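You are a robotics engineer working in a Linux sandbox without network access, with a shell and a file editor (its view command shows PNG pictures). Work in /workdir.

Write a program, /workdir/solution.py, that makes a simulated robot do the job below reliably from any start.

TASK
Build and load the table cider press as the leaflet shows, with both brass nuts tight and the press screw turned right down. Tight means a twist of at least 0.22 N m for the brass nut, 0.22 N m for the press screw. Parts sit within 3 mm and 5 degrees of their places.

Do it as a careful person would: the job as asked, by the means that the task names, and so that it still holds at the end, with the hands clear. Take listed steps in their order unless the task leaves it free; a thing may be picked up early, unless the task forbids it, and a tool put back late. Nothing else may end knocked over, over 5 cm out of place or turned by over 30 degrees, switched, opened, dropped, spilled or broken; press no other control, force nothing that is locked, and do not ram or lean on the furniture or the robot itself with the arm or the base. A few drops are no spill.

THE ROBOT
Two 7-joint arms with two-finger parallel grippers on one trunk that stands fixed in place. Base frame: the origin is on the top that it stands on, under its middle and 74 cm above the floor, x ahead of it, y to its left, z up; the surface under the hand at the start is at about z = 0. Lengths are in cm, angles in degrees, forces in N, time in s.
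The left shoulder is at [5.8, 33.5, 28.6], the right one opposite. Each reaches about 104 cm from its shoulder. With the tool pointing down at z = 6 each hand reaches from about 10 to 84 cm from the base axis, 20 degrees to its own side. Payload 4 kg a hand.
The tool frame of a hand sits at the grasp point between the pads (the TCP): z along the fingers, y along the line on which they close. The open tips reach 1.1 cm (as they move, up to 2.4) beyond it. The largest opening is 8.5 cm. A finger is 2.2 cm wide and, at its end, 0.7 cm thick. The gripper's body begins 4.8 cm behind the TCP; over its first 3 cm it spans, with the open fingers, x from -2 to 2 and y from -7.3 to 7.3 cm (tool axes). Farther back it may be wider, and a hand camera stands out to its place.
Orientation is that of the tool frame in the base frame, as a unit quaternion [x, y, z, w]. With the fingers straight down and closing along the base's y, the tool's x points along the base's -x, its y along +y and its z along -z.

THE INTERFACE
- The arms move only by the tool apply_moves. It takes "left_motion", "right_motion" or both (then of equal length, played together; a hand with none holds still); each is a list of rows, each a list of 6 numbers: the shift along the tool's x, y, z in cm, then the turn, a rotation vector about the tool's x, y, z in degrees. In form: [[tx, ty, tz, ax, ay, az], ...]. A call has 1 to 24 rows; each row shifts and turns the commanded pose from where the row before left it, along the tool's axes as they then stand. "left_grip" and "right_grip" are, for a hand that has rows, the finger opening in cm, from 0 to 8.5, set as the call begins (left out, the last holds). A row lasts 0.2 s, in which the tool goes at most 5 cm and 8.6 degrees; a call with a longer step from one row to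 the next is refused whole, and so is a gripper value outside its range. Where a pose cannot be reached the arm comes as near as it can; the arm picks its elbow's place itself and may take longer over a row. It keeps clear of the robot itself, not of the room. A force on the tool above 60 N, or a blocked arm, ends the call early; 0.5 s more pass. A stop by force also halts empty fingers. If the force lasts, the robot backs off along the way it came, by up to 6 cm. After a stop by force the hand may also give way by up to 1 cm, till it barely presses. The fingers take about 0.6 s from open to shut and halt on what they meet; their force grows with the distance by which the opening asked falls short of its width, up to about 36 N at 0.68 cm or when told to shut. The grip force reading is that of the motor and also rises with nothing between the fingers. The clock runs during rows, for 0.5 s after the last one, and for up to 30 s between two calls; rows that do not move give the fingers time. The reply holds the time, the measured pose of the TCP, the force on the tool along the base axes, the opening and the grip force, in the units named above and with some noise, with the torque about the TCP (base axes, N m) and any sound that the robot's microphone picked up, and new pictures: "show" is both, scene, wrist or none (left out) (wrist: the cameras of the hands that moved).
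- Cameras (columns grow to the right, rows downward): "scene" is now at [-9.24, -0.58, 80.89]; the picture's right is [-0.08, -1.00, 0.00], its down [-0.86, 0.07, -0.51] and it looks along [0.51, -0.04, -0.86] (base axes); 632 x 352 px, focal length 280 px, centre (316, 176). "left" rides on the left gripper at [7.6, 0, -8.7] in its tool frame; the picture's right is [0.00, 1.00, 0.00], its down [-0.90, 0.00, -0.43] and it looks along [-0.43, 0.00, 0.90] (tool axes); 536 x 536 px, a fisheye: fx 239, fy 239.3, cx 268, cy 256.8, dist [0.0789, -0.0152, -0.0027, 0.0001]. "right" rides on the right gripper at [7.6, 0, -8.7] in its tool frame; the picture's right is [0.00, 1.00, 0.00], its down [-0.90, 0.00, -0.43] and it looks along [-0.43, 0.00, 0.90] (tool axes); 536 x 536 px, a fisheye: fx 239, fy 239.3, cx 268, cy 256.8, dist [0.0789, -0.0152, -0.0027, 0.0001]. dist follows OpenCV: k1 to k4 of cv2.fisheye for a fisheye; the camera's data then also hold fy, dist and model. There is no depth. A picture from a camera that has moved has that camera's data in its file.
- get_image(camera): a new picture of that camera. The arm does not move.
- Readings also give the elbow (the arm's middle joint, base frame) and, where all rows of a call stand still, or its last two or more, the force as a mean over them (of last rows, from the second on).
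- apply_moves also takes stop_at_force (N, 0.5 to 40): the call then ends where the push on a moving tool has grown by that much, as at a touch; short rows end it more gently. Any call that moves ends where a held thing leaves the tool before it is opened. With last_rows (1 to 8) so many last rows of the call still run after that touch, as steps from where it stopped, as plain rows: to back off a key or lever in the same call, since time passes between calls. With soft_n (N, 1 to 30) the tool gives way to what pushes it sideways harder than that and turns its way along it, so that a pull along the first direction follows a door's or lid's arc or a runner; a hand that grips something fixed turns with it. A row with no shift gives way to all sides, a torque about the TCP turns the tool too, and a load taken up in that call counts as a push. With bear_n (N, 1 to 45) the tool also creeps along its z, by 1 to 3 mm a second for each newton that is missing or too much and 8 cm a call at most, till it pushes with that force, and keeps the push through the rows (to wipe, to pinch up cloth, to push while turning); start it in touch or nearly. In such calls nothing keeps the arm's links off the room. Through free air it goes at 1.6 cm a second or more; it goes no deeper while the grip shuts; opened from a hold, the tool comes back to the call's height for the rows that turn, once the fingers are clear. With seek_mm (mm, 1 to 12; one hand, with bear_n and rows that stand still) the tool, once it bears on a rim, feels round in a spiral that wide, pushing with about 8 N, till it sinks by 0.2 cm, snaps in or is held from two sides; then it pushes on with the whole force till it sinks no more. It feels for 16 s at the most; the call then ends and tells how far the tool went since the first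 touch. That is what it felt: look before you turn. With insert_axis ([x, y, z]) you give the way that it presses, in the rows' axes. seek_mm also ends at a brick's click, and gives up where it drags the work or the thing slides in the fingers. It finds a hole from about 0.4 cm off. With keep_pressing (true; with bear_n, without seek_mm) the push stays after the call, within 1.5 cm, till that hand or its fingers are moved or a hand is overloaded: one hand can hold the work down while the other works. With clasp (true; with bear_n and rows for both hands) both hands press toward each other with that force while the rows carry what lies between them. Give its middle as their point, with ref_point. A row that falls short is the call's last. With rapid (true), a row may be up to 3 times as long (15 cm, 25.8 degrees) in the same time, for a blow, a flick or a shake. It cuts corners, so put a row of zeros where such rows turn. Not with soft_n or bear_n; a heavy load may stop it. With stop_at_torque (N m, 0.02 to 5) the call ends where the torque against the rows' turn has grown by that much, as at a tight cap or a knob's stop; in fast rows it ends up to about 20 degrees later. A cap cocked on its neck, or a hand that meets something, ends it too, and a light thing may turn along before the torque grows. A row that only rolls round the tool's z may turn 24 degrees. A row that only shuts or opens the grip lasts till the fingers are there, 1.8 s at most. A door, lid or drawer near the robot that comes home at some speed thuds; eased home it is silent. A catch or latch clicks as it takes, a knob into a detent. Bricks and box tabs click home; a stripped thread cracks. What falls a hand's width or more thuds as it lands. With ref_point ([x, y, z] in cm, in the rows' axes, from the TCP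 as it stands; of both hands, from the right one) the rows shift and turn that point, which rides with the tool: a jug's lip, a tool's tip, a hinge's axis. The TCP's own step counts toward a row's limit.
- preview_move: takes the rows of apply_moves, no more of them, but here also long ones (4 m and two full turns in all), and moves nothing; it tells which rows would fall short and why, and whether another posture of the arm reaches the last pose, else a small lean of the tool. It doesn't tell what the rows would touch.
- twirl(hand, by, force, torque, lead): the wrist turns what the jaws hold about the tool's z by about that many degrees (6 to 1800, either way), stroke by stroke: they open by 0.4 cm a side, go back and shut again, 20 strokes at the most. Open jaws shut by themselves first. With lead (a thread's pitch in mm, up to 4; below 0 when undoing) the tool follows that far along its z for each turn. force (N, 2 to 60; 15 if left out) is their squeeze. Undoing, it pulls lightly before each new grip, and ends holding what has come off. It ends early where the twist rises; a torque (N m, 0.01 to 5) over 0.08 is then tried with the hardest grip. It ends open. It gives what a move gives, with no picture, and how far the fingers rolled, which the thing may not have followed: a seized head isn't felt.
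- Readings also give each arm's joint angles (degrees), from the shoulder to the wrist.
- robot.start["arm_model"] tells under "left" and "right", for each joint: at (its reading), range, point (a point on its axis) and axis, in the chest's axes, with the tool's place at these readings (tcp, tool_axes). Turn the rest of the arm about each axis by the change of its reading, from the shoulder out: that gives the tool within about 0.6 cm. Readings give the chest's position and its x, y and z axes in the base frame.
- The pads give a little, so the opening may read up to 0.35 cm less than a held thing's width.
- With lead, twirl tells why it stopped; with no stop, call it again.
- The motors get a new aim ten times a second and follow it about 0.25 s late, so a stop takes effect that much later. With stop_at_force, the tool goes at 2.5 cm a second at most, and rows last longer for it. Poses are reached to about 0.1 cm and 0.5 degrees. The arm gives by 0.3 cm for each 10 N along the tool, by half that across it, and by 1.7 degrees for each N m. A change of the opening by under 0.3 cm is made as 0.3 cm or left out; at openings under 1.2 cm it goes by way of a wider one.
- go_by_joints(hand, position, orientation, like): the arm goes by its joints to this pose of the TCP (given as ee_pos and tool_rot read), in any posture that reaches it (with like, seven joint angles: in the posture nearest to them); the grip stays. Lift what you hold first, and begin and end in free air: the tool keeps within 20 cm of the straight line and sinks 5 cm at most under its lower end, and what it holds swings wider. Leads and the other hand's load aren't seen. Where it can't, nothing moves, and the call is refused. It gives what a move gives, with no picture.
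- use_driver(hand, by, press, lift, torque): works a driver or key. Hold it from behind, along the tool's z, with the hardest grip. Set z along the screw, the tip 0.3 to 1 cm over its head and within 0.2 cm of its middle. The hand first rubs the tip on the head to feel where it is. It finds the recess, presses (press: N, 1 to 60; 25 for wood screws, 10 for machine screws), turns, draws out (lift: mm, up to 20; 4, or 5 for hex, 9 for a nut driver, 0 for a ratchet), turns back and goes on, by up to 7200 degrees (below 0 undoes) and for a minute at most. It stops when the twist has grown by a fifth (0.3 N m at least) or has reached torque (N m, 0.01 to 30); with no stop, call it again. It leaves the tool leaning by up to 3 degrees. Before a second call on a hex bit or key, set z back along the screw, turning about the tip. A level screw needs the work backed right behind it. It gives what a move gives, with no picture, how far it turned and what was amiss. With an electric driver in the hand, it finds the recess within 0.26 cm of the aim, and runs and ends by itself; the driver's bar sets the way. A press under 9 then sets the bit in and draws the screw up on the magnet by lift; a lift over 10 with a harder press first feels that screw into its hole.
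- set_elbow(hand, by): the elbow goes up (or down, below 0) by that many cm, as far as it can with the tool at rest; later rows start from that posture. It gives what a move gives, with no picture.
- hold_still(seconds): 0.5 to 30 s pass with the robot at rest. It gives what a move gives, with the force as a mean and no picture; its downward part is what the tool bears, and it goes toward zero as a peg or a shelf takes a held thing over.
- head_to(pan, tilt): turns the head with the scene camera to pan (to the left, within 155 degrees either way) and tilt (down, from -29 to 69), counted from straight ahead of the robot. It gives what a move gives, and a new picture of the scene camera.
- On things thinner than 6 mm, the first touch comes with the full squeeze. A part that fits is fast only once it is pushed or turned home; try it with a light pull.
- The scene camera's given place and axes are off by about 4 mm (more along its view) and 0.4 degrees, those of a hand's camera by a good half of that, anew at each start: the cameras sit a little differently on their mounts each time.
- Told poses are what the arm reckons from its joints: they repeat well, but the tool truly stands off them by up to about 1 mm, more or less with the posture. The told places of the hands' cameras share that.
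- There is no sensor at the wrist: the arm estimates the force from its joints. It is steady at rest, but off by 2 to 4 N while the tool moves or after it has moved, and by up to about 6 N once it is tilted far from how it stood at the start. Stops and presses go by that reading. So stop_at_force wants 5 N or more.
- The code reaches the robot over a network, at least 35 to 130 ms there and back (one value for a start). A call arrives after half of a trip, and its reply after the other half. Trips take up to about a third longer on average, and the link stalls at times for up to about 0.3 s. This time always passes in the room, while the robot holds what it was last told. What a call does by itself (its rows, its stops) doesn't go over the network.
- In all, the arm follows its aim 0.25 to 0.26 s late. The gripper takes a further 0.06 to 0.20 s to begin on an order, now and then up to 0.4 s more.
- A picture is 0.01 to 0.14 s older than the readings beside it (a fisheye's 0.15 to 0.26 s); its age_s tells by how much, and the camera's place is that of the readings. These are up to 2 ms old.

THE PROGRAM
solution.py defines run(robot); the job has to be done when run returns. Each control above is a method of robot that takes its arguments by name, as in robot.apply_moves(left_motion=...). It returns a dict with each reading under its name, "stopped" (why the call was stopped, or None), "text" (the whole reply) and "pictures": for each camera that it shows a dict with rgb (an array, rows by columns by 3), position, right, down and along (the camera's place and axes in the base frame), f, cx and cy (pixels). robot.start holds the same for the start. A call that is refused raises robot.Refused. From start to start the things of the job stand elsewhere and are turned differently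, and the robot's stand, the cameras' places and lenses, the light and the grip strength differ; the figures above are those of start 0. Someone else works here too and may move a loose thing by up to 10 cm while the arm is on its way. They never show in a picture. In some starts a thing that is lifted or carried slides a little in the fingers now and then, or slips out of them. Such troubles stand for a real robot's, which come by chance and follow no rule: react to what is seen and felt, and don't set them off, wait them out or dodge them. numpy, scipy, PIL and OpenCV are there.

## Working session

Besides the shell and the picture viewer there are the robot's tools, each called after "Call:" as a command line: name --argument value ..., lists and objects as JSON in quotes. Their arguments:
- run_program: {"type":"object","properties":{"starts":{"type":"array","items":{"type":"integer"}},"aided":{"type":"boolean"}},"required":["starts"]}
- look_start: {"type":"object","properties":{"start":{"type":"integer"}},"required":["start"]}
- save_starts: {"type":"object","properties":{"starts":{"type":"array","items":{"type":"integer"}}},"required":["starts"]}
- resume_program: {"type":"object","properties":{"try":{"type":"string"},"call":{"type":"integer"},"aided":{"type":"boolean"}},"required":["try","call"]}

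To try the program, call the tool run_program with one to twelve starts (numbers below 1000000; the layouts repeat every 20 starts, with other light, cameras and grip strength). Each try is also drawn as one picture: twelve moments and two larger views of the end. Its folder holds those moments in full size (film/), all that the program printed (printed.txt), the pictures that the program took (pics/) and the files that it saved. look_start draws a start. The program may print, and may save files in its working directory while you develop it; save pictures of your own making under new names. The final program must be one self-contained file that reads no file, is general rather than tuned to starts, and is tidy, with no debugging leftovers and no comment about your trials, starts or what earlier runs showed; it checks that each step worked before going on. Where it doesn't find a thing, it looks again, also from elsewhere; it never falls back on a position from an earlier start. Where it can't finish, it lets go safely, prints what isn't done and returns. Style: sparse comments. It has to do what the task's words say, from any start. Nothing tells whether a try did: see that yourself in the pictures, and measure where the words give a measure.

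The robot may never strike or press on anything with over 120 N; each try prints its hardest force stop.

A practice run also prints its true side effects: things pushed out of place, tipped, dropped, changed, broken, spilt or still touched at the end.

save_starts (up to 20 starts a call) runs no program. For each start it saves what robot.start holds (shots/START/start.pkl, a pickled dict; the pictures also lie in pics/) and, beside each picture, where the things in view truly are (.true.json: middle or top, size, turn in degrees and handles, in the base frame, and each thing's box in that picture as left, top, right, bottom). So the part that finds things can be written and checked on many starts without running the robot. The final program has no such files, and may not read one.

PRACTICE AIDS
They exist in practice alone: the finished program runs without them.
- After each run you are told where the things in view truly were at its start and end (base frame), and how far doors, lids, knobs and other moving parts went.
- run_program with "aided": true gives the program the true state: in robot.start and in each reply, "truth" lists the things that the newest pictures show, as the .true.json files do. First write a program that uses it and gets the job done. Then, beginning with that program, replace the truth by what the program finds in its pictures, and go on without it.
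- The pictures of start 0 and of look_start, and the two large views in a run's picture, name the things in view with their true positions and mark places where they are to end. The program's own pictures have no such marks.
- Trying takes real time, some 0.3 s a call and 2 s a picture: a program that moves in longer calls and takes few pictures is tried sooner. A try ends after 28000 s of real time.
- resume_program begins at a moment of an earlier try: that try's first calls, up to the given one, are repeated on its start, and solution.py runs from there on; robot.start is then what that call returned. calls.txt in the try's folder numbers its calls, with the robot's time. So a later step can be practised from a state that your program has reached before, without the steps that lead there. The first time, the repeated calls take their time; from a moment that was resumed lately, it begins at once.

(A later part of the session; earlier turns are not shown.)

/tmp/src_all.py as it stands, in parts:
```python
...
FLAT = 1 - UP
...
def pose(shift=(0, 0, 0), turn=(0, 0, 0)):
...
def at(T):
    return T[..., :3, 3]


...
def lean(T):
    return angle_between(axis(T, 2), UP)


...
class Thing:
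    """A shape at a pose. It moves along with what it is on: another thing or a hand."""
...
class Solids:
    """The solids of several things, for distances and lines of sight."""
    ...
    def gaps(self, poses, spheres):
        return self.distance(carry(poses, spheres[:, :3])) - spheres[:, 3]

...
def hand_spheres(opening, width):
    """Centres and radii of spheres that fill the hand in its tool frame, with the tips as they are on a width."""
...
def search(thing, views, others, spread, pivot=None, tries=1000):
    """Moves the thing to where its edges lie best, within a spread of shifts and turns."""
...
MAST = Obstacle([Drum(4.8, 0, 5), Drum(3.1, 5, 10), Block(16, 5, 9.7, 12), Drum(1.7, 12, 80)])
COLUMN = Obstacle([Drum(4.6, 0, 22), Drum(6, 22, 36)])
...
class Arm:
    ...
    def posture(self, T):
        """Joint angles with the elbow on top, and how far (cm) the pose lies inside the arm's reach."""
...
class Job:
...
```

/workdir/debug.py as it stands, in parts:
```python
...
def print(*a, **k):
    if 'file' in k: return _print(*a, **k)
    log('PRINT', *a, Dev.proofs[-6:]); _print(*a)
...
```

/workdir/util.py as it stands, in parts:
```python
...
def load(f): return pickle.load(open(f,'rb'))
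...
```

```bash
cd /workdir && head -c 29000 src/70_job.py
```

```text
# ---------------------------------------------------------------- the job

CLOSE = (6, 4, 3, 2, 1.5, 1)


class Job:
    def __init__(self, robot):
        self.robot, self.arms = robot, [Arm(robot, side) for side in ('right', 'left')]
        self.world = World([arm.shoulder for arm in self.arms])
        self.planner = Planner(self.world, self.arms)
        self.arm, self.stood, self.unsure, self.tight = self.arms[1], None, [], []

    def build(self):
        self.insist(self.survey)
        for step in STEPS:
            while self.planner.seats(step):
                self.insist(self.bring, step)
            for thing in self.world.seated(step.shape) * (step.shape in THREADS):
                self.insist(self.tighten, thing)

    def insist(self, action, *what):
        for tries_left in range(9, -1, -1):
            try:
                self.recover()
                return action(*what)
            except (Trouble, self.robot.Refused) as trouble:
                if not tries_left:
                    raise
                print('Trying again:', trouble)
                if getattr(trouble, 'place', None) is not None:
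                    self.unsure.append(trouble.place)

    def recover(self):
        """Frees the hand and looks at the places where something went wrong."""
        arm = self.arm
        if arm.load and not arm.holding:
            self.world.things.remove(arm.load)
            arm.load = None
        if arm.load:
            held = Grasp(arm.load, arm.load.local, arm.width)
            plan = self.planner.best([held], self.planner.spots(arm.load, self.stood), [arm], arm)
            if not plan:
                raise Trouble(f'no room to set the {arm.load.shape.name} down')
            self.place(plan.seat)
        while self.unsure:
            place = self.unsure[0] * FLAT
            views = self.look_over(place + 9 * heading(np.arange(4) * 90 + self.arm.roll), 31)
            self.world.review(views, (place[:2], 22))
            self.unsure = [other for other in self.unsure if length(other * FLAT - place) > 8]

    def finish(self):
        """Sets down what the hand holds, takes the arms away and tells what is not done."""
        self.unsure = []
        try:
            self.insist(self.use, None)
        except (Trouble, self.robot.Refused):
            arm, held = self.arm, self.arm.holding
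            arm.load = None
            if held:
                arm.feel(raised(arm.T, 1 - at(arm.T)[2]), 0.3)
                arm.grip(arm.opening + 2)
            arm.line(raised(arm.T, 12))
        for step in STEPS:
            parts = self.world.seated(step.shape)
            if len(parts) < step.shape.count:
                print(f'Not done: {step.shape.name}, {len(parts)} of {step.shape.count} in place')
            elif step.shape in THREADS and any(part not in self.tight for part in parts):
                print(f'Not done: {step.shape.name} not tight')

    # ------------------------------------------------------------ getting about

    def use(self, arm):
        for other in sorted(self.arms, key=lambda other: other is not self.arm):
            if other is not arm and other.off(other.park) > 5:
                self.arm = other
                self.travel(other.park)
        self.arm = arm or self.arm

    def travel(self, goal, opening=None):
        arm = self.arm
        path = self.planner.route(arm, goal, max(opening or 0, arm.opening))
        if arm.follow(path, 3.3 if arm.load else 4.5, opening):
            raise Trouble('the hand met something on its way', at(arm.T))
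        arm.mind_elbow()
        if arm.off(goal) > 0.8 and (arm.line(goal, 2) or arm.off(goal) > 0.8):
            self.planner.failed.append(goal)
            raise Trouble('the hand falls short of a pose')

    def look_from(self, goal, opening=None):
        self.travel(goal, opening)
        return self.arm.look()

    def look_over(self, places, height):
        views, arms = [], sorted(self.arms, key=lambda arm: arm is not self.arm)
        costs = np.array([[self.planner.outlook(arm, place, height)[1] for arm in arms] for place in places]) + [0, 1]
        for i, arm in enumerate(arms):
            own = list(places[(costs.argmin(1) == i) & np.isfinite(costs[:, i])])
            while own:
                self.use(arm)
                own.sort(key=lambda place: -length(place - at(arm.T)))
                views.append(self.look_from(self.planner.outlook(arm, own.pop(), height)[0]))
        return views

    # ------------------------------------------------------------ finding things

    def survey(self):
        world = self.world
        world.things = [thing for thing in world.things if thing.shape in (TABLE, MAST, COLUMN)]
        early = [View(picture) for picture in self.robot.start['pictures'].values()]
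        if self.arm.reading is self.robot.start:
            world.find(BASE, early, WORKSPACE)
        if not world.all(BASE):
            world.find(BASE, self.look_over(mesh((30, 48, 66), (-24, 0, 24), [0]), 40), WORKSPACE)
        if not world.all(BASE):
            raise Trouble('the press base is not to be seen')
        *others, base = sorted(world.all(BASE), key=trust)
        world.things = world.without(*others)
        views = [view for arm in self.arms for view in self.calibrate(arm, base)]
        world.find_mat(views + early, WORKSPACE)
        places = np.vstack([mesh((-38, -21, 21, 38), (-9, 9), [0]), mesh((-10, 10), [21], [0])])
        views += self.look_over(carry(world.all(MAT)[0].T, places), 38)
        world.find_mat(views, WORKSPACE)
        world.fence_leaflet(views, WORKSPACE)
        for shape in RING, HOOP, BAG, PLATE, BEAM, RACK, STAVE, HOLDER, NUT, WASHER, SCREW:
            world.find(shape, views, WORKSPACE)
        self.planner.unseen = []

    def calibrate(self, arm, base):
        """Views of the base from three sides tell how the hand's camera sits on its mount."""
        self.use(arm)
        rolls = np.array([120, 0, -120]) * (1 if arm.roll > 0 else -1)
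        views = [self.look_from(arm.upright(at(base.T) * FLAT + 30 * UP, roll) @ pose((-2, 0, 0))) for roll in rolls]
        search(base, views, [], [1.2, 1.2, 0, 0, 0, 4], tries=300)
        fit(base, views, [], [1, 1, 0, 0, 0, 3], reaches=(5, 5, 4, 3, 2, 1.5, 1), calibrate=True)
        base.trust = proof(base, views, []) or 0
        if base.trust < SURE:
            raise Trouble('the press base is not where it seemed to be')
        return views

    def seek(self, shape):
        """Looks for missing parts over all of the mat and round it, from other places each time."""
        shift = np.random.default_rng(round(self.arm.reading['time'])).uniform(-6, 6, 3) * FLAT
        places = mesh(range(-45, 46, 18), (-18, 0, 18), [0]) + shift
        self.world.review(self.look_over(carry(self.world.all(MAT)[0].T, places), 30), WORKSPACE)
        if not self.world.loose(shape):
            self.world.misses = []
            raise Trouble(f'a {shape.name} is not to be found')

    def confirm(self, thing, views):
        """Makes sure of the pose of a thing that is to be taken, and of what stands close to it."""
        world, place = self.world, thing.middle
        score = world.refit(thing, views, CLOSE) or 0
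        if score < SURE or thing.trust < SURE or not thing.flat:
            other = Thing(thing.shape, thing.T, trust=0)
            world.things.remove(thing)
            if world.locate(other, views, askew=True) > score + 0.03:
                thing.T, thing.flat, score = other.T, other.flat, other.trust
            world.things.append(thing)
        if score < LIKELY:
            world.strike(thing)
            raise Trouble(f'the {thing.shape.name} is not where it was', place)
        thing.trust = max(thing.trust, score)
        for other in [other for shape in (STAVE, BAG, SCREW) for other in world.loose(shape) if other is not thing]:
            if other.trust >= SURE and length(other.middle - place) < 14:
                score = world.refit(other, views)
                if score is not None and score < 0.15:
                    world.things.remove(other)
                    raise Trouble(f'a {other.shape.name} has moved', other.middle)

    # ------------------------------------------------------------ moving parts

    def bring(self, step):
        for _ in range(3):
            if all(thing.trust < LIKELY for thing in self.world.loose(step.shape)):
                self.seek(step.shape)
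            plan = self.planner.fetch(step, self.world.loose(step.shape), self.arms, self.arm)
            if not plan:
                self.seek(step.shape)
                raise Trouble(f'no way to take the {step.shape.name}')
            seat = self.pick(step, plan)
            self.place(seat)
            if seat.on:
                return
        raise Trouble(f'the {step.shape.name} cannot be held in a way that fits')

    def approach(self, step, plan):
        """Brings the open hand over the part, and plans again with what it sees there."""
        arm, thing, planner, views = plan.arm, plan.grasp.thing, self.planner, []
        self.use(arm)
        above = planner.peek(arm, plan.grasp)
        if above is not None:
            views.append(self.look_from(above))
            self.confirm(thing, views)
            plan = planner.fetch(step, [thing], [arm], arm)
            if not plan:
                raise Trouble(f'the {thing.shape.name} is hard to get at', thing.middle)
        opening = planner.jaws(plan.grasp, thing.T, planner.obstacles(arm, thing))[1]
        views.append(self.look_from(raised(plan.grasp.tool(), HOVER), opening))
        self.confirm(thing, views)
        if np.isinf(planner.jaws(plan.grasp, thing.T, planner.obstacles(arm, thing), slack=0.15)[0]):
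            raise Trouble(f'no room for the fingers at the {thing.shape.name}')
        return plan

    def pick(self, step, plan):
        """Takes the part, and tells which seat the grasp is meant for."""
        arm, thing = plan.arm, plan.grasp.thing
        try:
            plan = self.approach(step, plan)
            goal, opening = plan.grasp.tool(), arm.opening
            if arm.feel(raised(goal, 1.2), 0.5):
                arm.feel(goal, 0.3)
            if arm.off(goal) > 0.35:
                raise Trouble(f'the fingers do not get down to the {thing.shape.name}', thing.middle)
            arm.grip(0)
            if abs(arm.opening - plan.grasp.width) > 0.45:
                arm.grip(opening)
                self.world.strike(thing)
                raise Trouble(f'the jaws miss the {thing.shape.name}', thing.middle)
        except Trouble:
            self.planner.failed.append(plan.grasp.tool())
            thing.trust *= 0.75
            raise
        error = inverse(arm.T) @ goal
        self.stood, arm.load, arm.width = thing.T, thing, plan.grasp.width
        thing.on, thing.trust, thing.flat = arm, 1, False
        thing.local = pose(at(error) * [1, 0, 1], turn_of(error) * [0, 1, 0]) @ plan.grasp.hold
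        arm.line(raised(arm.T, 4.5), 1.5)
        return plan.seat

    def check_hold(self, view, shaken):
        """The hold is taken to be as it was, unless the picture clearly shows that the part has slid or turned."""
        arm, load = self.arm, self.arm.load
        others, pivot = self.world.without(load), arm.T @ pose((finger_tip(arm.width) - 0.8) * UP)

        def merit(T):
            guess = Thing(load.shape, T)
            fit(guess, [view], others, [0.08, 0.05, 0.08, 0.3, 0.5, 0.3], pivot, CLOSE[2:])
            return proof(guess, [view], others) or 0

        then, across = -load.T[:3, :3] @ self.stood[2, :3], axis(arm.T, 1)
        ways = np.linspace(-UP, then, 1 + int(angle_between(-UP, then) / 20))
        ways = unit(ways - np.outer(ways @ across, across))
        slid = [moved(load.T, way * slide) for way in ways for slide in (0.3, 0.55, 0.8, 1.1)]
        guesses = [(max(merit(load.T), 0.25) + 0.2, load.T)] + [(merit(T), T) for T in slid]
        for swing_by in (12, 50) * bool(shaken or max(guesses, key=first)[0] < 0.5):
            guess = Thing(load.shape, load.T)
            search(guess, [view], others, [0.5, 0.05, 0.8, 2, swing_by, 2], pivot, 1500)
            fit(guess, [view], others, [0.1, 0.05, 0.1, 1, 2, 1], pivot)
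            guesses.append((merit(guess.T) - 0.1, guess.T))
        load.T = max(guesses, key=first)[1]

    def sight(self, seat, shaken=False):
        """Finds, in one picture, how the part sits in the fingers and where its seat is."""
        view = self.arm.look()
        self.check_hold(view, shaken)
        if seat.on:
            before, others = seat.on.T, self.world.without(seat.on)
            fit(seat.on, [view], others, [0.15, 0.15, 0, 0, 0, 1], reaches=CLOSE[1:])
            found = proof(seat.on, [view], others)
            if found is not None and found < 0.2:
                seat.on.T = before
                raise Trouble('the press is not where it was', seat.middle)

    def place(self, seat):
        arm, thing = self.arm, self.arm.load

        def goal(rise):
            return raised(seat.T @ inverse(thing.local), rise)

        def height():
            return (thing.middle - seat.middle)[2]

        self.travel(goal(seat.above))
        for attempt in range(4):
            self.sight(seat, attempt > 0)
            held = Grasp(thing, thing.local, arm.width)
            cost, opening, drop = self.planner.jaws(held, seat.T, self.planner.obstacles(arm), seat.drop, 0.25)
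            if np.isinf(cost + arm.effort(goal(0))[0]):
                raise Trouble(f'the {thing.shape.name} has shifted in the fingers')
            if attempt == 0:
                arm.line(goal(height()), 2)
                if arm.feel(goal(seat.entry + 1), 0.5):
                    self.sight(seat)
            for rise in seat.entry + np.array([0.6, 0.3]):
                if height() > rise + 0.1:
                    arm.feel(goal(rise), 0.3)
            arm.feel(goal(drop or -0.15), 0.25)
            if attempt and seat.entry and height() > drop + 0.3:
                arm.send([STILL] * 4, bear_n=8, seek_mm=5, insert_axis=(-arm.T[2, :3]).tolist())
                arm.feel(raised(arm.T, (drop or -0.15) - height()), 0.25)
            if height() < drop + 0.3 or not seat.entry or attempt and height() < 0.6 * seat.entry:
                return self.release(seat, opening)
            if height() > seat.entry - 0.3:
                thing.T = raised(thing.T, seat.entry - height())
            arm.line(raised(arm.T, seat.entry + 0.9 - height()), 1)
        raise Trouble(f'the {thing.shape.name} does not go in', seat.middle)

    def release(self, seat, opening):
        """Lets go, and checks that the part has stayed at its seat."""
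        arm, thing, world = self.arm, self.arm.load, self.world
        arm.load = None
        thing.attach(seat.on)
        thing.T, thing.flat = seat.T, True
        arm.grip(opening)
        arm.line(raised(arm.T, HOVER), 2)
        views, others = [arm.look()], world.without(thing)
        for second in False, True:
            if second:
                views += self.look_over(thing.middle * FLAT + 7 * heading(np.array([45, 225])), at(seat.T)[2] + 24)
            seen = Thing(thing.shape, seat.T)
            fit(seen, views, others, [0.15, 0.15, 0.15 if second else 0.02, 1.5, 1.5, 3], seat.T, CLOSE[1:])
            miss = inverse(seat.T) @ seen.T
            if (proof(seen, views, others) or 0) > LIKELY and length(at(miss)) < 0.25 and lean(miss) < 4:
                thing.T = seen.T if thing.shape is STAVE else turned(moved(seat.T, (seen.middle - seat.middle) * FLAT),
                                                                     turn_of(seen.T @ inverse(seat.T)) * UP)
                return
        world.things.remove(thing)
        thing.attach(None)
        if world.locate(thing, views, askew=True) > LIKELY:
            world.things.append(thing)
        raise Trouble(f'the {thing.shape.name} is not in its place', None if thing in world.things else seat.middle)

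    # ------------------------------------------------------------ threads

    def tighten(self, thing):
        lead, home = THREADS[thing.shape]
        point, _, width, bite, _ = thing.shape.grips[0]
        world, base = self.world, self.world.all(BASE)[0]

        def over(arm, roll, rise):
            return arm.upright(at(thing.T) + (point[2] + finger_tip(width) - bite + rise) * UP, roll)

        def measure(rolls):
            views, before = [self.look_from(over(arm, roll, 4), width + 1.8) for roll in rolls], thing.T
            if world.track(thing, views, [0.8, 0.8, 1, 0, 0, 30]) < LIKELY:
                thing.T = before
                raise Trouble(f'the {thing.shape.name} is not to be seen', thing.middle)
            seen = thing.T
            world.refit(base, views, CLOSE)
            thing.T = seen

        arm = min(self.arms, key=lambda arm: arm.effort(over(arm, 0, 0), HOVER)[0] + (arm is not self.arm))
        self.use(arm)
        measure((90, -90))
        goal = over(arm, 0, 0)
        goal = turned(goal, UP * wrap(bearing(axis(thing.T, 0)) - bearing(axis(goal, 0)), 60))
        self.travel(raised(goal, 2.5))
        try:
            if not (arm.feel(raised(goal, 1), 0.4) and arm.feel(goal, 0.25)):
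                raise Trouble(f'the fingers do not get down to the {thing.shape.name}')
            stops = []
            while len(stops) < 7 and sum(map(bool, stops)) < 2:
                stops.append(arm.call('twirl', hand=arm.side, by=720, lead=lead, torque=TORQUE) or '')
                if length((at(arm.T) - at(goal)) * FLAT) > 0.6:
                    raise Trouble(f'the hand has strayed from the {thing.shape.name}', thing.middle)
        finally:
            arm.grip(width + 1.8)
            arm.line(raised(arm.T, 4), 2)
        measure((-90, 90))
        if 'torque asked for' not in stops[-1] or (at(thing.T) - at(base.T))[2] > home + 0.3:
            raise Trouble(f'the {thing.shape.name} is not down and tight')
        self.tight.append(thing)


def run(robot):
    job = Job(robot)
    try:
        job.build()
    except (Trouble, robot.Refused) as trouble:
        print('Stopping:', trouble)
    finally:
        job.finish()
```

```bash
cd /workdir && tail -c +29001 src/70_job.py; cat debug.py
```

```text
# ======== dev only
import pickle, time, os, traceback
np.set_printoptions(precision=2, suppress=True, linewidth=220)
NAMES = {s.name: s for s in FIXTURES + PARTS + (MAT,)}
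OBST = dict(table=TABLE, mast=MAST, column=COLUMN, stick=STICK)
class Dev: n = 0; t = 0; job = None; truth = None; pics = 0
def log(*a):
    with open('log.txt', 'a') as f: print(f'[{Dev.n} {Dev.t:.0f}]', *[round(float(x), 2) if isinstance(x, (float, np.floating)) else x for x in a], file=f)
def state(job):
    W = job.world; L = []
    for t in W.things:
        n = t.shape.name if isinstance(t.shape, Shape) else ([k for k, v in OBST.items() if v is t.shape] or [t.shape.bulk])[0]
        L.append((n, t.local, t.flat, t.trust, None if not t.on else t.on.side if isinstance(t.on, Arm) else W.things.index(t.on) if t.on in W.things else None))
    return dict(things=L, mounts=[a.mount.copy() for a in job.arms], arm=job.arm.side, width=job.arm.width, stood=job.stood, tight=[W.things.index(t) for t in job.tight], leaflet=W.leaflet)
def unstate(job, S):
    W = job.world; W.things = []
    for n, T, fl, tr, on in S['things']:
        if isinstance(n, str): sh = NAMES.get(n) or OBST[n]
        else: sh = Obstacle([Block(.1, .1, -1, 0)]); sh.bulk = n
        W.things.append(Thing(sh, T, fl, tr))
    A = {a.side: a for a in job.arms}
    for t, row in zip(W.things, S['things']):
        if isinstance(row[4], str): t.on = A[row[4]]; t.on.load = t; t.on.width = S['width']
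        elif row[4] is not None: t.on = W.things[row[4]]
    for a, m in zip(job.arms, S['mounts']): a.mount[:] = m
    job.arm = A[S['arm']]; job.stood = S['stood']; job.tight = [W.things[i] for i in S['tight']]; job.planner.unseen = []; W.leaflet = S.get('leaflet', W.leaflet)
def true_near(thing):
    tr = Dev.truth
    if not tr: return ''
    if isinstance(tr, dict): tr = tr.get('things') or [t for v in tr.values() for t in (v['things'] if isinstance(v, dict) else v)]
    c = [t for t in tr if thing.shape.name.split()[-1] in t['name']]
    if not c: return ''
    t = min(c, key=lambda t: length(thing.middle - t['centre']))
    return f"err {(thing.middle - t['centre']).round(2)} lean {float(lean(thing.T)):.1f}/{t.get('tilt')}"
class Spy:
    def __init__(s, r): s.r = r; s.start = r.start; s.Refused = r.Refused
    def __getattr__(s, name):
        def f(**k):
            out = getattr(s.r, name)(**k); Dev.n += 1; Dev.t = out.get('time', Dev.t)
            side = k.get('hand') or ('left' if 'left_motion' in k else 'right')
            if out.get('pictures'): Dev.truth = out.get('truth'); Dev.pics += 1
            extra = [x for x in out['text'].split('\n') if x and not x.startswith(('left_', 'right_', 'time', 'chest', 'head', 'hardest', 'stops so', 'stopped')) and 'joints allow' not in x and 'picture' not in x and 'age_s' not in x]
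            if out['stopped'] or extra or name != 'apply_moves' or 'bear_n' in k:
                log('   call', name, {a: b for a, b in k.items() if 'motion' not in a and a not in ('hand', 'insert_axis')}, np.array(out[side + '_ee_pos']), 'F', out[side + '_ft_force'], 'T', out[side + '_ft_torque'], 'o', out[side + '_opening'], 'j7', out[side + '_joint angles'][6], (out['stopped'] or '')[:(70 if name == 'apply_moves' else 300)], [e[:200] for e in extra])
            return out
        return f
def wrap_method(cls, name, before=None, after=None):
    old = getattr(cls, name)
    def new(self, *a, **k):
        b = before(self, *a, **k) if before else None
        r = old(self, *a, **k)
        if after: after(self, r, b, *a, **k)
        return r
    setattr(cls, name, new)
_proof = proof
def proof(thing, views, others, new=False):
    r = _proof(thing, views, others, new); Dev.proofs.append((thing.shape.name[-5:], None if r is None else round(float(r), 2))); return r
Dev.proofs = []
def clear(*a, **k): Dev.proofs = []
def checkpoint(job, *a):
    pickle.dump(state(job), open(f'state{Dev.n}.pkl', 'wb'))
def vec(T): return np.r_[at(T), turn_of(T)]
wrap_method(Job, 'bring', lambda j, step: (checkpoint(j), log('BRING', step.shape.name)))
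wrap_method(Job, 'tighten', lambda j, t: (checkpoint(j), clear(), log('TIGHTEN', t.shape.name, vec(t.T))), lambda j, r, b, t: log('tight', vec(t.T), Dev.proofs))
wrap_method(World, 'track', lambda w, t, v, s: t.T, lambda w, r, b, t, v, s: log(' track', t.shape.name, vec(t.T), 'moved', at(t.T) - at(b), 'score', r, 'base', vec(w.all(BASE)[0].T)))
wrap_method(Job, 'survey', None, lambda j, r, b: log('SURVEY', [a.mount for a in j.arms], 'missing', [s.name for s in j.world.missing(FIXTURES + PARTS)], *[f'\n      {t.shape.name} {t.middle.round(1)} {t.trust:.2f} {"" if t.flat else round(float(lean(t.T)))}' for t in j.world.things if isinstance(t.shape, Shape)]))
wrap_method(World, 'review', None, lambda w, r, b, views, region: log('REVIEW', region, 'missing', [s.name for s in w.missing(FIXTURES + PARTS)], *[f'{t.shape.name} {t.middle.round(1)} {t.trust:.2f} {"" if t.flat else round(float(lean(t.T)))};' for t in w.things if isinstance(t.shape, Shape) and not t.on and t.shape in PARTS]))
wrap_method(Planner, 'fetch', None, lambda p, r, b, *a: log(' plan', *([] if not r else [r.arm.side, r.cost, r.grasp.thing.middle, 'w', r.grasp.width, 'tilt', 180 - lean(r.grasp.tool()), 180 - lean(r.grasp.tool(r.seat.T)), 'to', r.seat.middle, '' if r.seat.on else 'SPOT'])))
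wrap_method(Job, 'confirm', lambda j, t, v: (clear(), t.middle)[1], lambda j, r, b, t, v: log(' confirm', t.middle - b, Dev.proofs, true_near(t)))
wrap_method(Job, 'pick', None, lambda j, r, b, *a: (log(' picked', j.arm.opening), checkpoint(j)))
wrap_method(Job, 'sight', lambda j, s, *a: (clear(), j.arm.load.local, s.T)[1:], lambda j, r, b, s, *a: log(' sight hold', vec(j.arm.load.local @ inverse(b[0]))[3:], at(j.arm.load.local) - at(b[0]), 'seat', at(s.T) - at(b[1]), [p[1] for p in Dev.proofs], true_near(j.arm.load)))
wrap_method(Job, 'release', lambda j, s, o: (clear(), log(' release at', j.arm.load.middle - s.middle, 'F', j.arm.reading[j.arm.side + '_ft_force']), j.arm.load)[2], lambda j, r, b, s, o: log(' seated', b.middle - s.middle, Dev.proofs, true_near(b)))
_print = print
def print(*a, **k):
    if 'file' in k: return _print(*a, **k)
    log('PRINT', *a, Dev.proofs[-6:]); _print(*a)
def run(robot):
    job = Dev.job = Job(Spy(robot)); t0 = time.time()
    if RESUME:
        unstate(job, pickle.load(open(RESUME, 'rb'))); job.survey = lambda: None; Dev.n = int(RESUME.split('state')[-1][:-4])
    try:
        if 'experiment' in globals(): return experiment(job)
        job.build()
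    except (Trouble, robot.Refused) as trouble:
        print('Stopping:', trouble)
    except Exception:
        print(traceback.format_exc()); return
    job.finish(); checkpoint(job); log('END real', time.time() - t0, 'pics', Dev.pics)
```

```bash
cd /workdir && cat x10.py; cat ed.py; cat rp.py; cat dev.py; cat mock.py
```

```text
def experiment(job):
    W=job.world; job.planner.unseen=[]; rng=np.random.default_rng(int(abs(job.robot.start['left_ee_pos'][0])*1000)); out=[]
    job.use(job.arms[0]); job.use(job.arms[1])
    for arm in job.arms[::-1]:
        job.use(arm); side=np.sign(arm.shoulder[1])
        job.travel(arm.upright(np.array([30,15*side,30]),0),4.8)
        around=Solids([t for t in W.things if t.shape is not TABLE],bulk=True); n=0
        while n<130:
            c=[arm.shoulder*FLAT,np.zeros(3),arm.shoulder*[1,-1,0]][rng.choice([0,0,1,1,1,2])]
            p=c+rng.uniform(6,20)*heading(rng.uniform(-100,100))+UP*rng.choice([rng.uniform(2.5,8),rng.uniform(8,30)])
            T=turned(down(p,rng.uniform(0,360)),rng.uniform(0,50)*heading(rng.uniform(0,360)))
            q,room=arm.posture(T); gap=around.gaps(T,hand_spheres(4.8,4.8)).min()
            if not(room>-2.5 and abs(q[6])<155 and -2<gap<5): continue
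            via=raised(T,6); 
            path=arm.sweep([at(arm.T),at(arm.T)+[0,0,.1],at(via)+8*unit((p-c)*FLAT),at(T)],T)
            k=np.unique(np.linspace(0,len(path)-1,20).round().astype(int)); P=path[k]; st=inverse(P[:-1])@P[1:]
            rows=np.hstack([at(st),turn_of(st)]); n+=1
            try: r=job.robot.r.preview_move(**{arm.side+'_motion':rows.tolist()}); txt=r['text']
            except Exception as e: txt='REFUSED '+str(e)
            out.append((arm.side,T,float(room),float(gap),len(rows),txt,P))
    pickle.dump(out,open('prev.pkl','wb'))
    for o in out[:6]: _print(o[2:6])
def sub(f,a,b,n=1):
    f='/workdir/'+f; s=open(f).read(); assert a in s,(f,a); open(f,'w').write(s.replace(a,b) if n==0 else s.replace(a,b,n))
def between(f,a,b,new):
    f='/workdir/'+f; s=open(f).read(); i=s.index(a); j=s.index(b,i); open(f,'w').write(s[:i]+new+s[j:])
GEO,SH,KIT,VIS,WORLD,ARM,PLAN,JOB=['src/'+n+'.py' for n in '10_geometry 20_shapes 25_kit 30_vision 40_world 50_arm 60_plan 70_job'.split()]
# offline replay helpers for dev runs
from dev import *
import json
from PIL import Image
RESUME=''
_d=open('/workdir/debug.py').read(); exec(_d[:_d.index('def true_near')].replace("def log(","def _log("))
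_S=survey(20)[0]['start']
class _R: start=_S; Refused=Exception
def camtool(p):
    u,_,v=np.linalg.svd(np.column_stack([p[k] for k in ('right','down','along')])); T=np.eye(4); T[:3,:3]=u@v; T[:3,3]=p['position']; return T
_a=Arm(_R,'left'); CAM=inverse(_a.T)@camtool(_S['pictures']['left'])
def pics(run):
    out=[]
    for f in sorted(glob.glob(f'/workdir/runs/{run}/pics/*.json')):
        if 'true' in f or 'scene' in f: continue
        p=json.load(open(f)); p['file']=f[:-5]; p['side']=f[:-5].split('_')[-1]; p['n']=int(os.path.basename(f).split('_')[0]); p['tool']=camtool(p)@inverse(CAM); out.append(p)
    return sorted(out,key=lambda p:p['n'])
def setup(run,n):
    job=Job(_R); unstate(job,load(f'/workdir/runs/{run}/state{n}.pkl')); return job
def view_of(job,p,opening):
    a=[x for x in job.arms if x.side==p['side']][0]; r=dict(a.reading); r[a.side+'_ee_pos']=at(p['tool']); r[a.side+'_tool_rot']=Rotation.from_matrix(p['tool'][:3,:3]).as_quat(); r[a.side+'_opening']=opening; a.reading=r
    q=dict(p); q['rgb']=np.array(Image.open(p['file']+'.png').convert('RGB'))
    for k in ('position','right','down','along'): q[k]=np.array(q[k])
    return View(q,a.mount,p['tool'],opening)
def first_state(run): return min(int(os.path.basename(f)[5:-4]) for f in glob.glob(f'/workdir/runs/{run}/state*.pkl'))
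def survey_views(run,n=16):
    job=setup(run,first_state(run)); P=[p for p in pics(run) if p['n']>0][:n]
    return job,[view_of(job,p,8.5) for p in P]
def truth0(run):
    f=sorted(glob.glob(f'/workdir/runs/{run}/pics/*scene*.true.json'))
    return json.load(open(f[0])) if f else None
import glob,pickle,time,os
src=''.join(open(f).read() for f in sorted(glob.glob('/workdir/src/*.py')))
exec(compile(src,'/tmp/src_all.py','exec')); open('/tmp/src_all.py','w').write(src)
from util import load,save,grid
np.set_printoptions(precision=2,suppress=True,linewidth=200)
def survey(k):
    S=load(glob.glob(f'/workdir/runs/0*_start{k}/survey.pkl')[0]); M={'left':np.zeros(6),'right':np.zeros(6)}
    V=[View(v[1],M[v[0]],v[2],v[3]) for v in S['views']]; T=S['start']['truth']
    w=[t for t in T if t['name']=='washer'][0]['centre']
    return S,V,M,T,np.array([w[0]+17.68,w[1]-41.68,1.2])
def overlay(view,things,k=3,crop=None,mask=False):
    im=view.rgb.copy()
    if mask: im[view.clear==0]+=(0,0,70)
    im=cv2.resize(im.clip(0,255).astype('u1'),None,fx=k,fy=k,interpolation=cv2.INTER_CUBIC); so=Solids(things)
    for t in things:
        if not hasattr(t.shape,'edges') or t.shape is MAT: continue
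        for u in view.open_edges(t,so)[1]: cv2.circle(im,(int(round((u[0]+.5)*k-.5)),int(round((u[1]+.5)*k-.5))),1,(0,255,0),-1)
    if crop is not None:
        c=(view.project(np.array(crop[0],float))*k).astype(int); h=crop[1]//2; im=np.pad(im,((2000,2000),(2000,2000),(0,0)))[c[1]-h+2000:c[1]+h+2000,c[0]-h+2000:c[0]+h+2000]
    return im
def restore(k):
    M0,L=pickle.load(open(f'/tmp/w{k}.pkl','rb')); S,V,M,T,C=survey(k)
    for s in M: M[s][:]=M0[s]
    W=World([np.array([5.8,33.5,28.6]),np.array([5.8,-33.5,28.6])]); names={s.name:s for s in FIXTURES+PARTS+(MAT,)}
    for n,Tm,fl,tr in L:
        if isinstance(n,str): t=Thing(names[n],Tm)
        else: o=Obstacle([Block(.1,.1,-1,0)]); o.bulk=n; t=Thing(o,Tm)
        t.flat=fl; t.trust=tr; W.things.append(t)
    return W,V,S,T,C
# ideal robot on a surveyed world: tests planner and job logic
from dev import *
import sys,dev
class Mock:
    class Refused(Exception): pass
    def __init__(s,start):
        s.start=start; s.r=dict(start); s.t=0; s.job=None; s.calls=0; s.worst=(9,None)
    def apply_moves(s,**k):
        side='left' if 'left_motion' in k else 'right'; a=[x for x in s.job.arms if x.side==side][0]; T=a.T; r=dict(s.r); s.calls+=1
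        rows=np.array(k[side+'_motion']); assert 1<=len(rows)<=24; roll=a.roll
        for row in rows:
            assert length(row[:3])<=5 and (length(row[3:])<=8.6 or (abs(row[:5]).max()==0 and abs(row[5])<=24)),row
            T=T@pose(row[:3],row[3:]); s.t+=max(.2,length(row[:3])/2.5 if 'stop_at_force' in k else 0)
            q,room=a.posture(T); roll+=wrap(q[6]-roll)
            if room<-1 or abs(roll)>175: print('   REACH',side,at(T),room,roll,'from',at(a.T),a.roll,len(rows))
        s.t+=.6
        r[side+'_ee_pos']=at(T); r[side+'_tool_rot']=Rotation.from_matrix(T[:3,:3]).as_quat(); q[6]=roll*a.sense; r[side+'_joint angles']=q
        qq=q; r[side+'_elbow']=a.shoulder+a.upper*axis(spin(qq[0])@pitch(qq[1]),2)
        if side+'_grip' in k: r[side+'_opening']=k[side+'_grip'] or s.width; s.t+=.5*(len(rows)==1)
        r['stopped']=None; r['time']=s.t; r['text']=''; s.r=r; return r
    def twirl(s,**k): return s.r
    def set_elbow(s,**k): return s.r
def test(k,verbose):
    W,V,S,T,C=restore(k); W.add_stick(); rb=Mock(S['start']); job=Job(rb); rb.job=job; job.world=job.planner.world=W; job.planner.unseen=[]
    for t in W.things:
        if t.trust<SURE and t.shape is not STAVE: t.trust=.5
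    Arm.look=lambda s:s.send([STILL]*2); job.survey=lambda:None; job.confirm=lambda *a:None; job.sight=lambda seat,s=0:job.arm.look()
    def release(seat,opening):
        a=job.arm; t=a.load; a.load=None; t.attach(seat.on); t.T=seat.T; t.flat=True; a.grip(opening); a.line(raised(a.T,HOVER),2); a.look()
    job.release=release; job.tighten=lambda t:job.tight.append(t)
    def seek(shape): raise Trouble('seek '+shape.name)
    job.seek=seek; W.review=lambda *a:None
    f=job.planner.fetch; log=[]
    def fetch(step,things,arms,w):
        t=time.time(); p=f(step,things,arms,w); t=time.time()-t
        if p:
            rb.width=p.grasp.width
            if len(arms)==2:
                m=f"{step.shape.name[-5:]} {p.arm.side[0]} c{p.cost:.1f} w{p.grasp.width} tilt {180-lean(p.grasp.tool()):.0f}>{180-lean(p.grasp.tool(p.seat.T)):.0f} {'' if p.seat.on else 'SPOT'} t{t:.1f}"
                if verbose or p.cost>11+8*(step.shape is STAVE) or not p.seat.on or t>4: print('  ',m,p.grasp.thing.middle.round())
        return p
    job.planner.fetch=fetch
    ro=job.planner.route
    def route(arm,goal,op):
        t=time.time(); p=ro(arm,goal,op); t=time.time()-t
        if t>1: print('   slow route',round(t,1))
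        g=job.planner.obstacles(arm).gaps(p,arm.spheres(op)).min(-1)
        if g.min()<min(g[0],g[-1],1)-.3: print('   route gap',round(g.min(),2),round(g[0],2),round(g[-1],2),at(p[0]).round(),at(goal).round())
        return p
    job.planner.route=route
    t0=time.time(); print(k)
    try: job.build()
    except Trouble as e: print('STOP',e)
    job.finish(); print('   sim',round(rb.t),'cpu',round(time.time()-t0),'calls',rb.calls)
if __name__=='__main__':
    for k in sys.argv[1:]:
        if k!='q': test(int(k),len(sys.argv)==2)
```

```bash
cd /workdir && cat > z1.py <<'EOF'
from rp import *
import re,collections
D=load('runs/017_start9/prev.pkl')+load('runs/017_start29/prev.pkl')
for d in D[:5]: print(d[0],d[2:6])
c=collections.Counter(re.sub(r'[-\d.]+','#',d[5])[:260] for d in D)
for k,v in c.most_common(25): print(v,repr(k))
EOF
OMP_NUM_THREADS=1 python3 z1.py
```

```text
left (5.8393586584431585, 3.55544241738661, 19, 'every row is in reach')
left (3.779103529849227, 2.579013609846905, 19, 'every row is in reach')
left (-0.8069964467060622, -0.282906119760474, 19, 'every row is in reach')
left (2.12168653742565, -1.7629623967646473, 19, 'every row is in reach')
left (-1.3652556806359453, -0.719800319666487, 19, 'every row is in reach')
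390 'every row is in reach'
11 "left hand would fall short: row # (row #: the arm would meet the robot's body; short by # cm and # degrees; no clear posture reaches the last pose from here; it does with the tool turned by [#, #, #] degrees about the base axes)"
11 "right hand would fall short: row # (row #: the arm would meet the robot's body; short by # cm and # degrees; no clear posture reaches the last pose from here)"
8 "left hand would fall short: row # (row #: the arm would meet the robot's body; short by # cm and # degrees; no clear posture reaches the last pose from here)"
8 "right hand would fall short: row # (row #: the arm would meet the robot's body; short by # cm and # degrees; no clear posture reaches the last pose from here; it does with the tool turned by [#, #, #] degrees about the base axes)"
5 'left hand would fall short: row # (row #: joint # at its end (# is at the shoulder); short by # cm and # degrees; no clear posture reaches the last pose from here; it does with the tool turned by [#, #, #] degrees about the base axes)'
5 'right hand would fall short: row #, # (row #: joint # at its end (# is at the shoulder); short by # cm and # degrees; another posture of the arm reaches the last pose)'
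4 'left hand would fall short: row # (row #: the arm would meet the other arm; short by # cm and # degrees; another posture of the arm reaches the last pose)'
4 'left hand would fall short: row #, #, # (row #: joint # at its end (# is at the shoulder); short by # cm and # degrees; another posture of the arm reaches the last pose)'
4 "right hand would fall short: row #, # (row #: the arm would meet the robot's body; short by # cm and # degrees; another posture of the arm reaches the last pose)"
3 'left hand would fall short: row #, # (row #: joint # at its end (# is at the shoulder); short by # cm and # degrees; another posture of the arm reaches the last pose)'
3 'left hand would fall short: row # (row #: joint # at its end (# is at the shoulder); short by # cm and # degrees; another posture of the arm reaches the last pose)'
3 "right hand would fall short: row #, # (row #: the arm would meet the robot's body; short by # cm and # degrees; no clear posture reaches the last pose from here)"
3 'right hand would fall short: row #, #, # (row #: the arm would meet the other arm; short by # cm and # degrees; another posture of the arm reaches the last pose)'
3 "left hand would fall short: row # (row #: the arm would meet the robot's body; short by # cm and # degrees; another posture of the arm reaches the last pose)"
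2 "left hand would fall short: row #, #, #, #, # (row #: the arm would meet the robot's body; short by # cm and # degrees; another posture of the arm reaches the last pose)"
2 "left hand would fall short: row #, # (row #: the arm would meet the robot's body; short by # cm and # degrees; no clear posture reaches the last pose from here)"
2 'left hand would fall short: row # (row #: the arm would meet the other arm; short by # cm and # degrees; no clear posture reaches the last pose from here; it does with the tool turned by [#, #, #] degrees about the base axes)'
2 'left hand would fall short: row # (row #: the arm would meet the other arm; short by # cm and # degrees; no clear posture reaches the last pose from here)'
2 "right hand would fall short: row #, #, #, # (row #: the arm would meet the robot's body; short by # cm and # degrees; another posture of the arm reaches the last pose)"
2 'right hand would fall short: row # (row #: joint # at its end (# is at the shoulder); short by # cm and # degrees; no clear posture reaches the last pose from here; it does with the tool turned by [#, #, #] degrees about the base axes)'
2 'right hand would fall short: row #, #, #, #, #, #, #, #, #, #, #, # (row #: joint # at its end (# is at the shoulder); short by # cm and # degrees; another posture of the arm reaches the last pose)'
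2 "right hand would fall short: row #, # (row #: the arm would meet the robot's body; short by # cm and # degrees; no clear posture reaches the last pose from here; it does with the tool turned by [#, #, #] degrees about the base axes)"
2 'right hand would fall short: row # (row #: the arm would meet the other arm; short by # cm and # degrees; no clear posture reaches the last pose from here; it does with the tool turned by [#, #, #] degrees about the base axes)'
2 'right hand would fall short: row #, # (row #: joint # at its end (# is at the shoulder); short by # cm and # degrees; no clear posture reaches the last pose from here; it does with the tool turned by [#, #, #] degrees about the base axes)'
```

```bash
cd /workdir && cat > z1.py <<'EOF'
from rp import *
import re,collections
D=load('runs/017_start9/prev.pkl')+load('runs/017_start29/prev.pkl')
job=Job(_R); A={a.side:a for a in job.arms}; H=hand_spheres(4.8,4.8)
rows=[]
for side,T,room,gap,n,txt,P in D:
    a=A[side]; m=re.search(r'\(row (\d+): ([^;]*);( short by [^;)]*)?',txt); k=int(m.group(1)) if m else 99; why=m.group(2) if m else ''
    mast=Solids([Thing(MAST,pose())],bulk=True); own=Solids([Thing(COLUMN,pose(a.shoulder*FLAT))],bulk=True); oth=Solids([Thing(COLUMN,pose(a.shoulder*[1,-1,0]))],bulk=True)
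    for i in range(1,min(k+1,len(P))):
        q,r=a.posture(P[i]); g=[s.gaps(P[i],H) for s in (mast,own,oth)]
        rows.append((why if i==k else '',side,P[i],q,float(r),[float(x.min()) for x in g],[H[x.argmin()] for x in g],m.group(3) if m and i==k else ''))
for why in sorted({r[0] for r in rows if r[0]}):
    print('==',why)
    for r in sorted([r for r in rows if r[0]==why],key=lambda r:(np.argmin(r[5]),-min(r[5]))):
        j=np.argmin(r[5]); print(r[1][0],at(r[2]).round(0),'tilt',round(float(180-lean(r[2]))),'room %.1f'%r[4],np.array(r[5]).round(1),r[6][j].round(1),r[3].round(),r[7][9:])
ok=[r for r in rows if not r[0]]
for j in range(3): print(np.histogram([r[5][j] for r in ok],[-9,-2,-1,0,1,2,3,4,5])[0])
EOF
OMP_NUM_THREADS=1 python3 z1.py
```

```text
Traceback (most recent call last):
  File "/workdir/z1.py", line 4, in <module>
    job=Job(_R); A={a.side:a for a in job.arms}; H=hand_spheres(4.8,4.8)
            ^^
NameError: name '_R' is not defined
```

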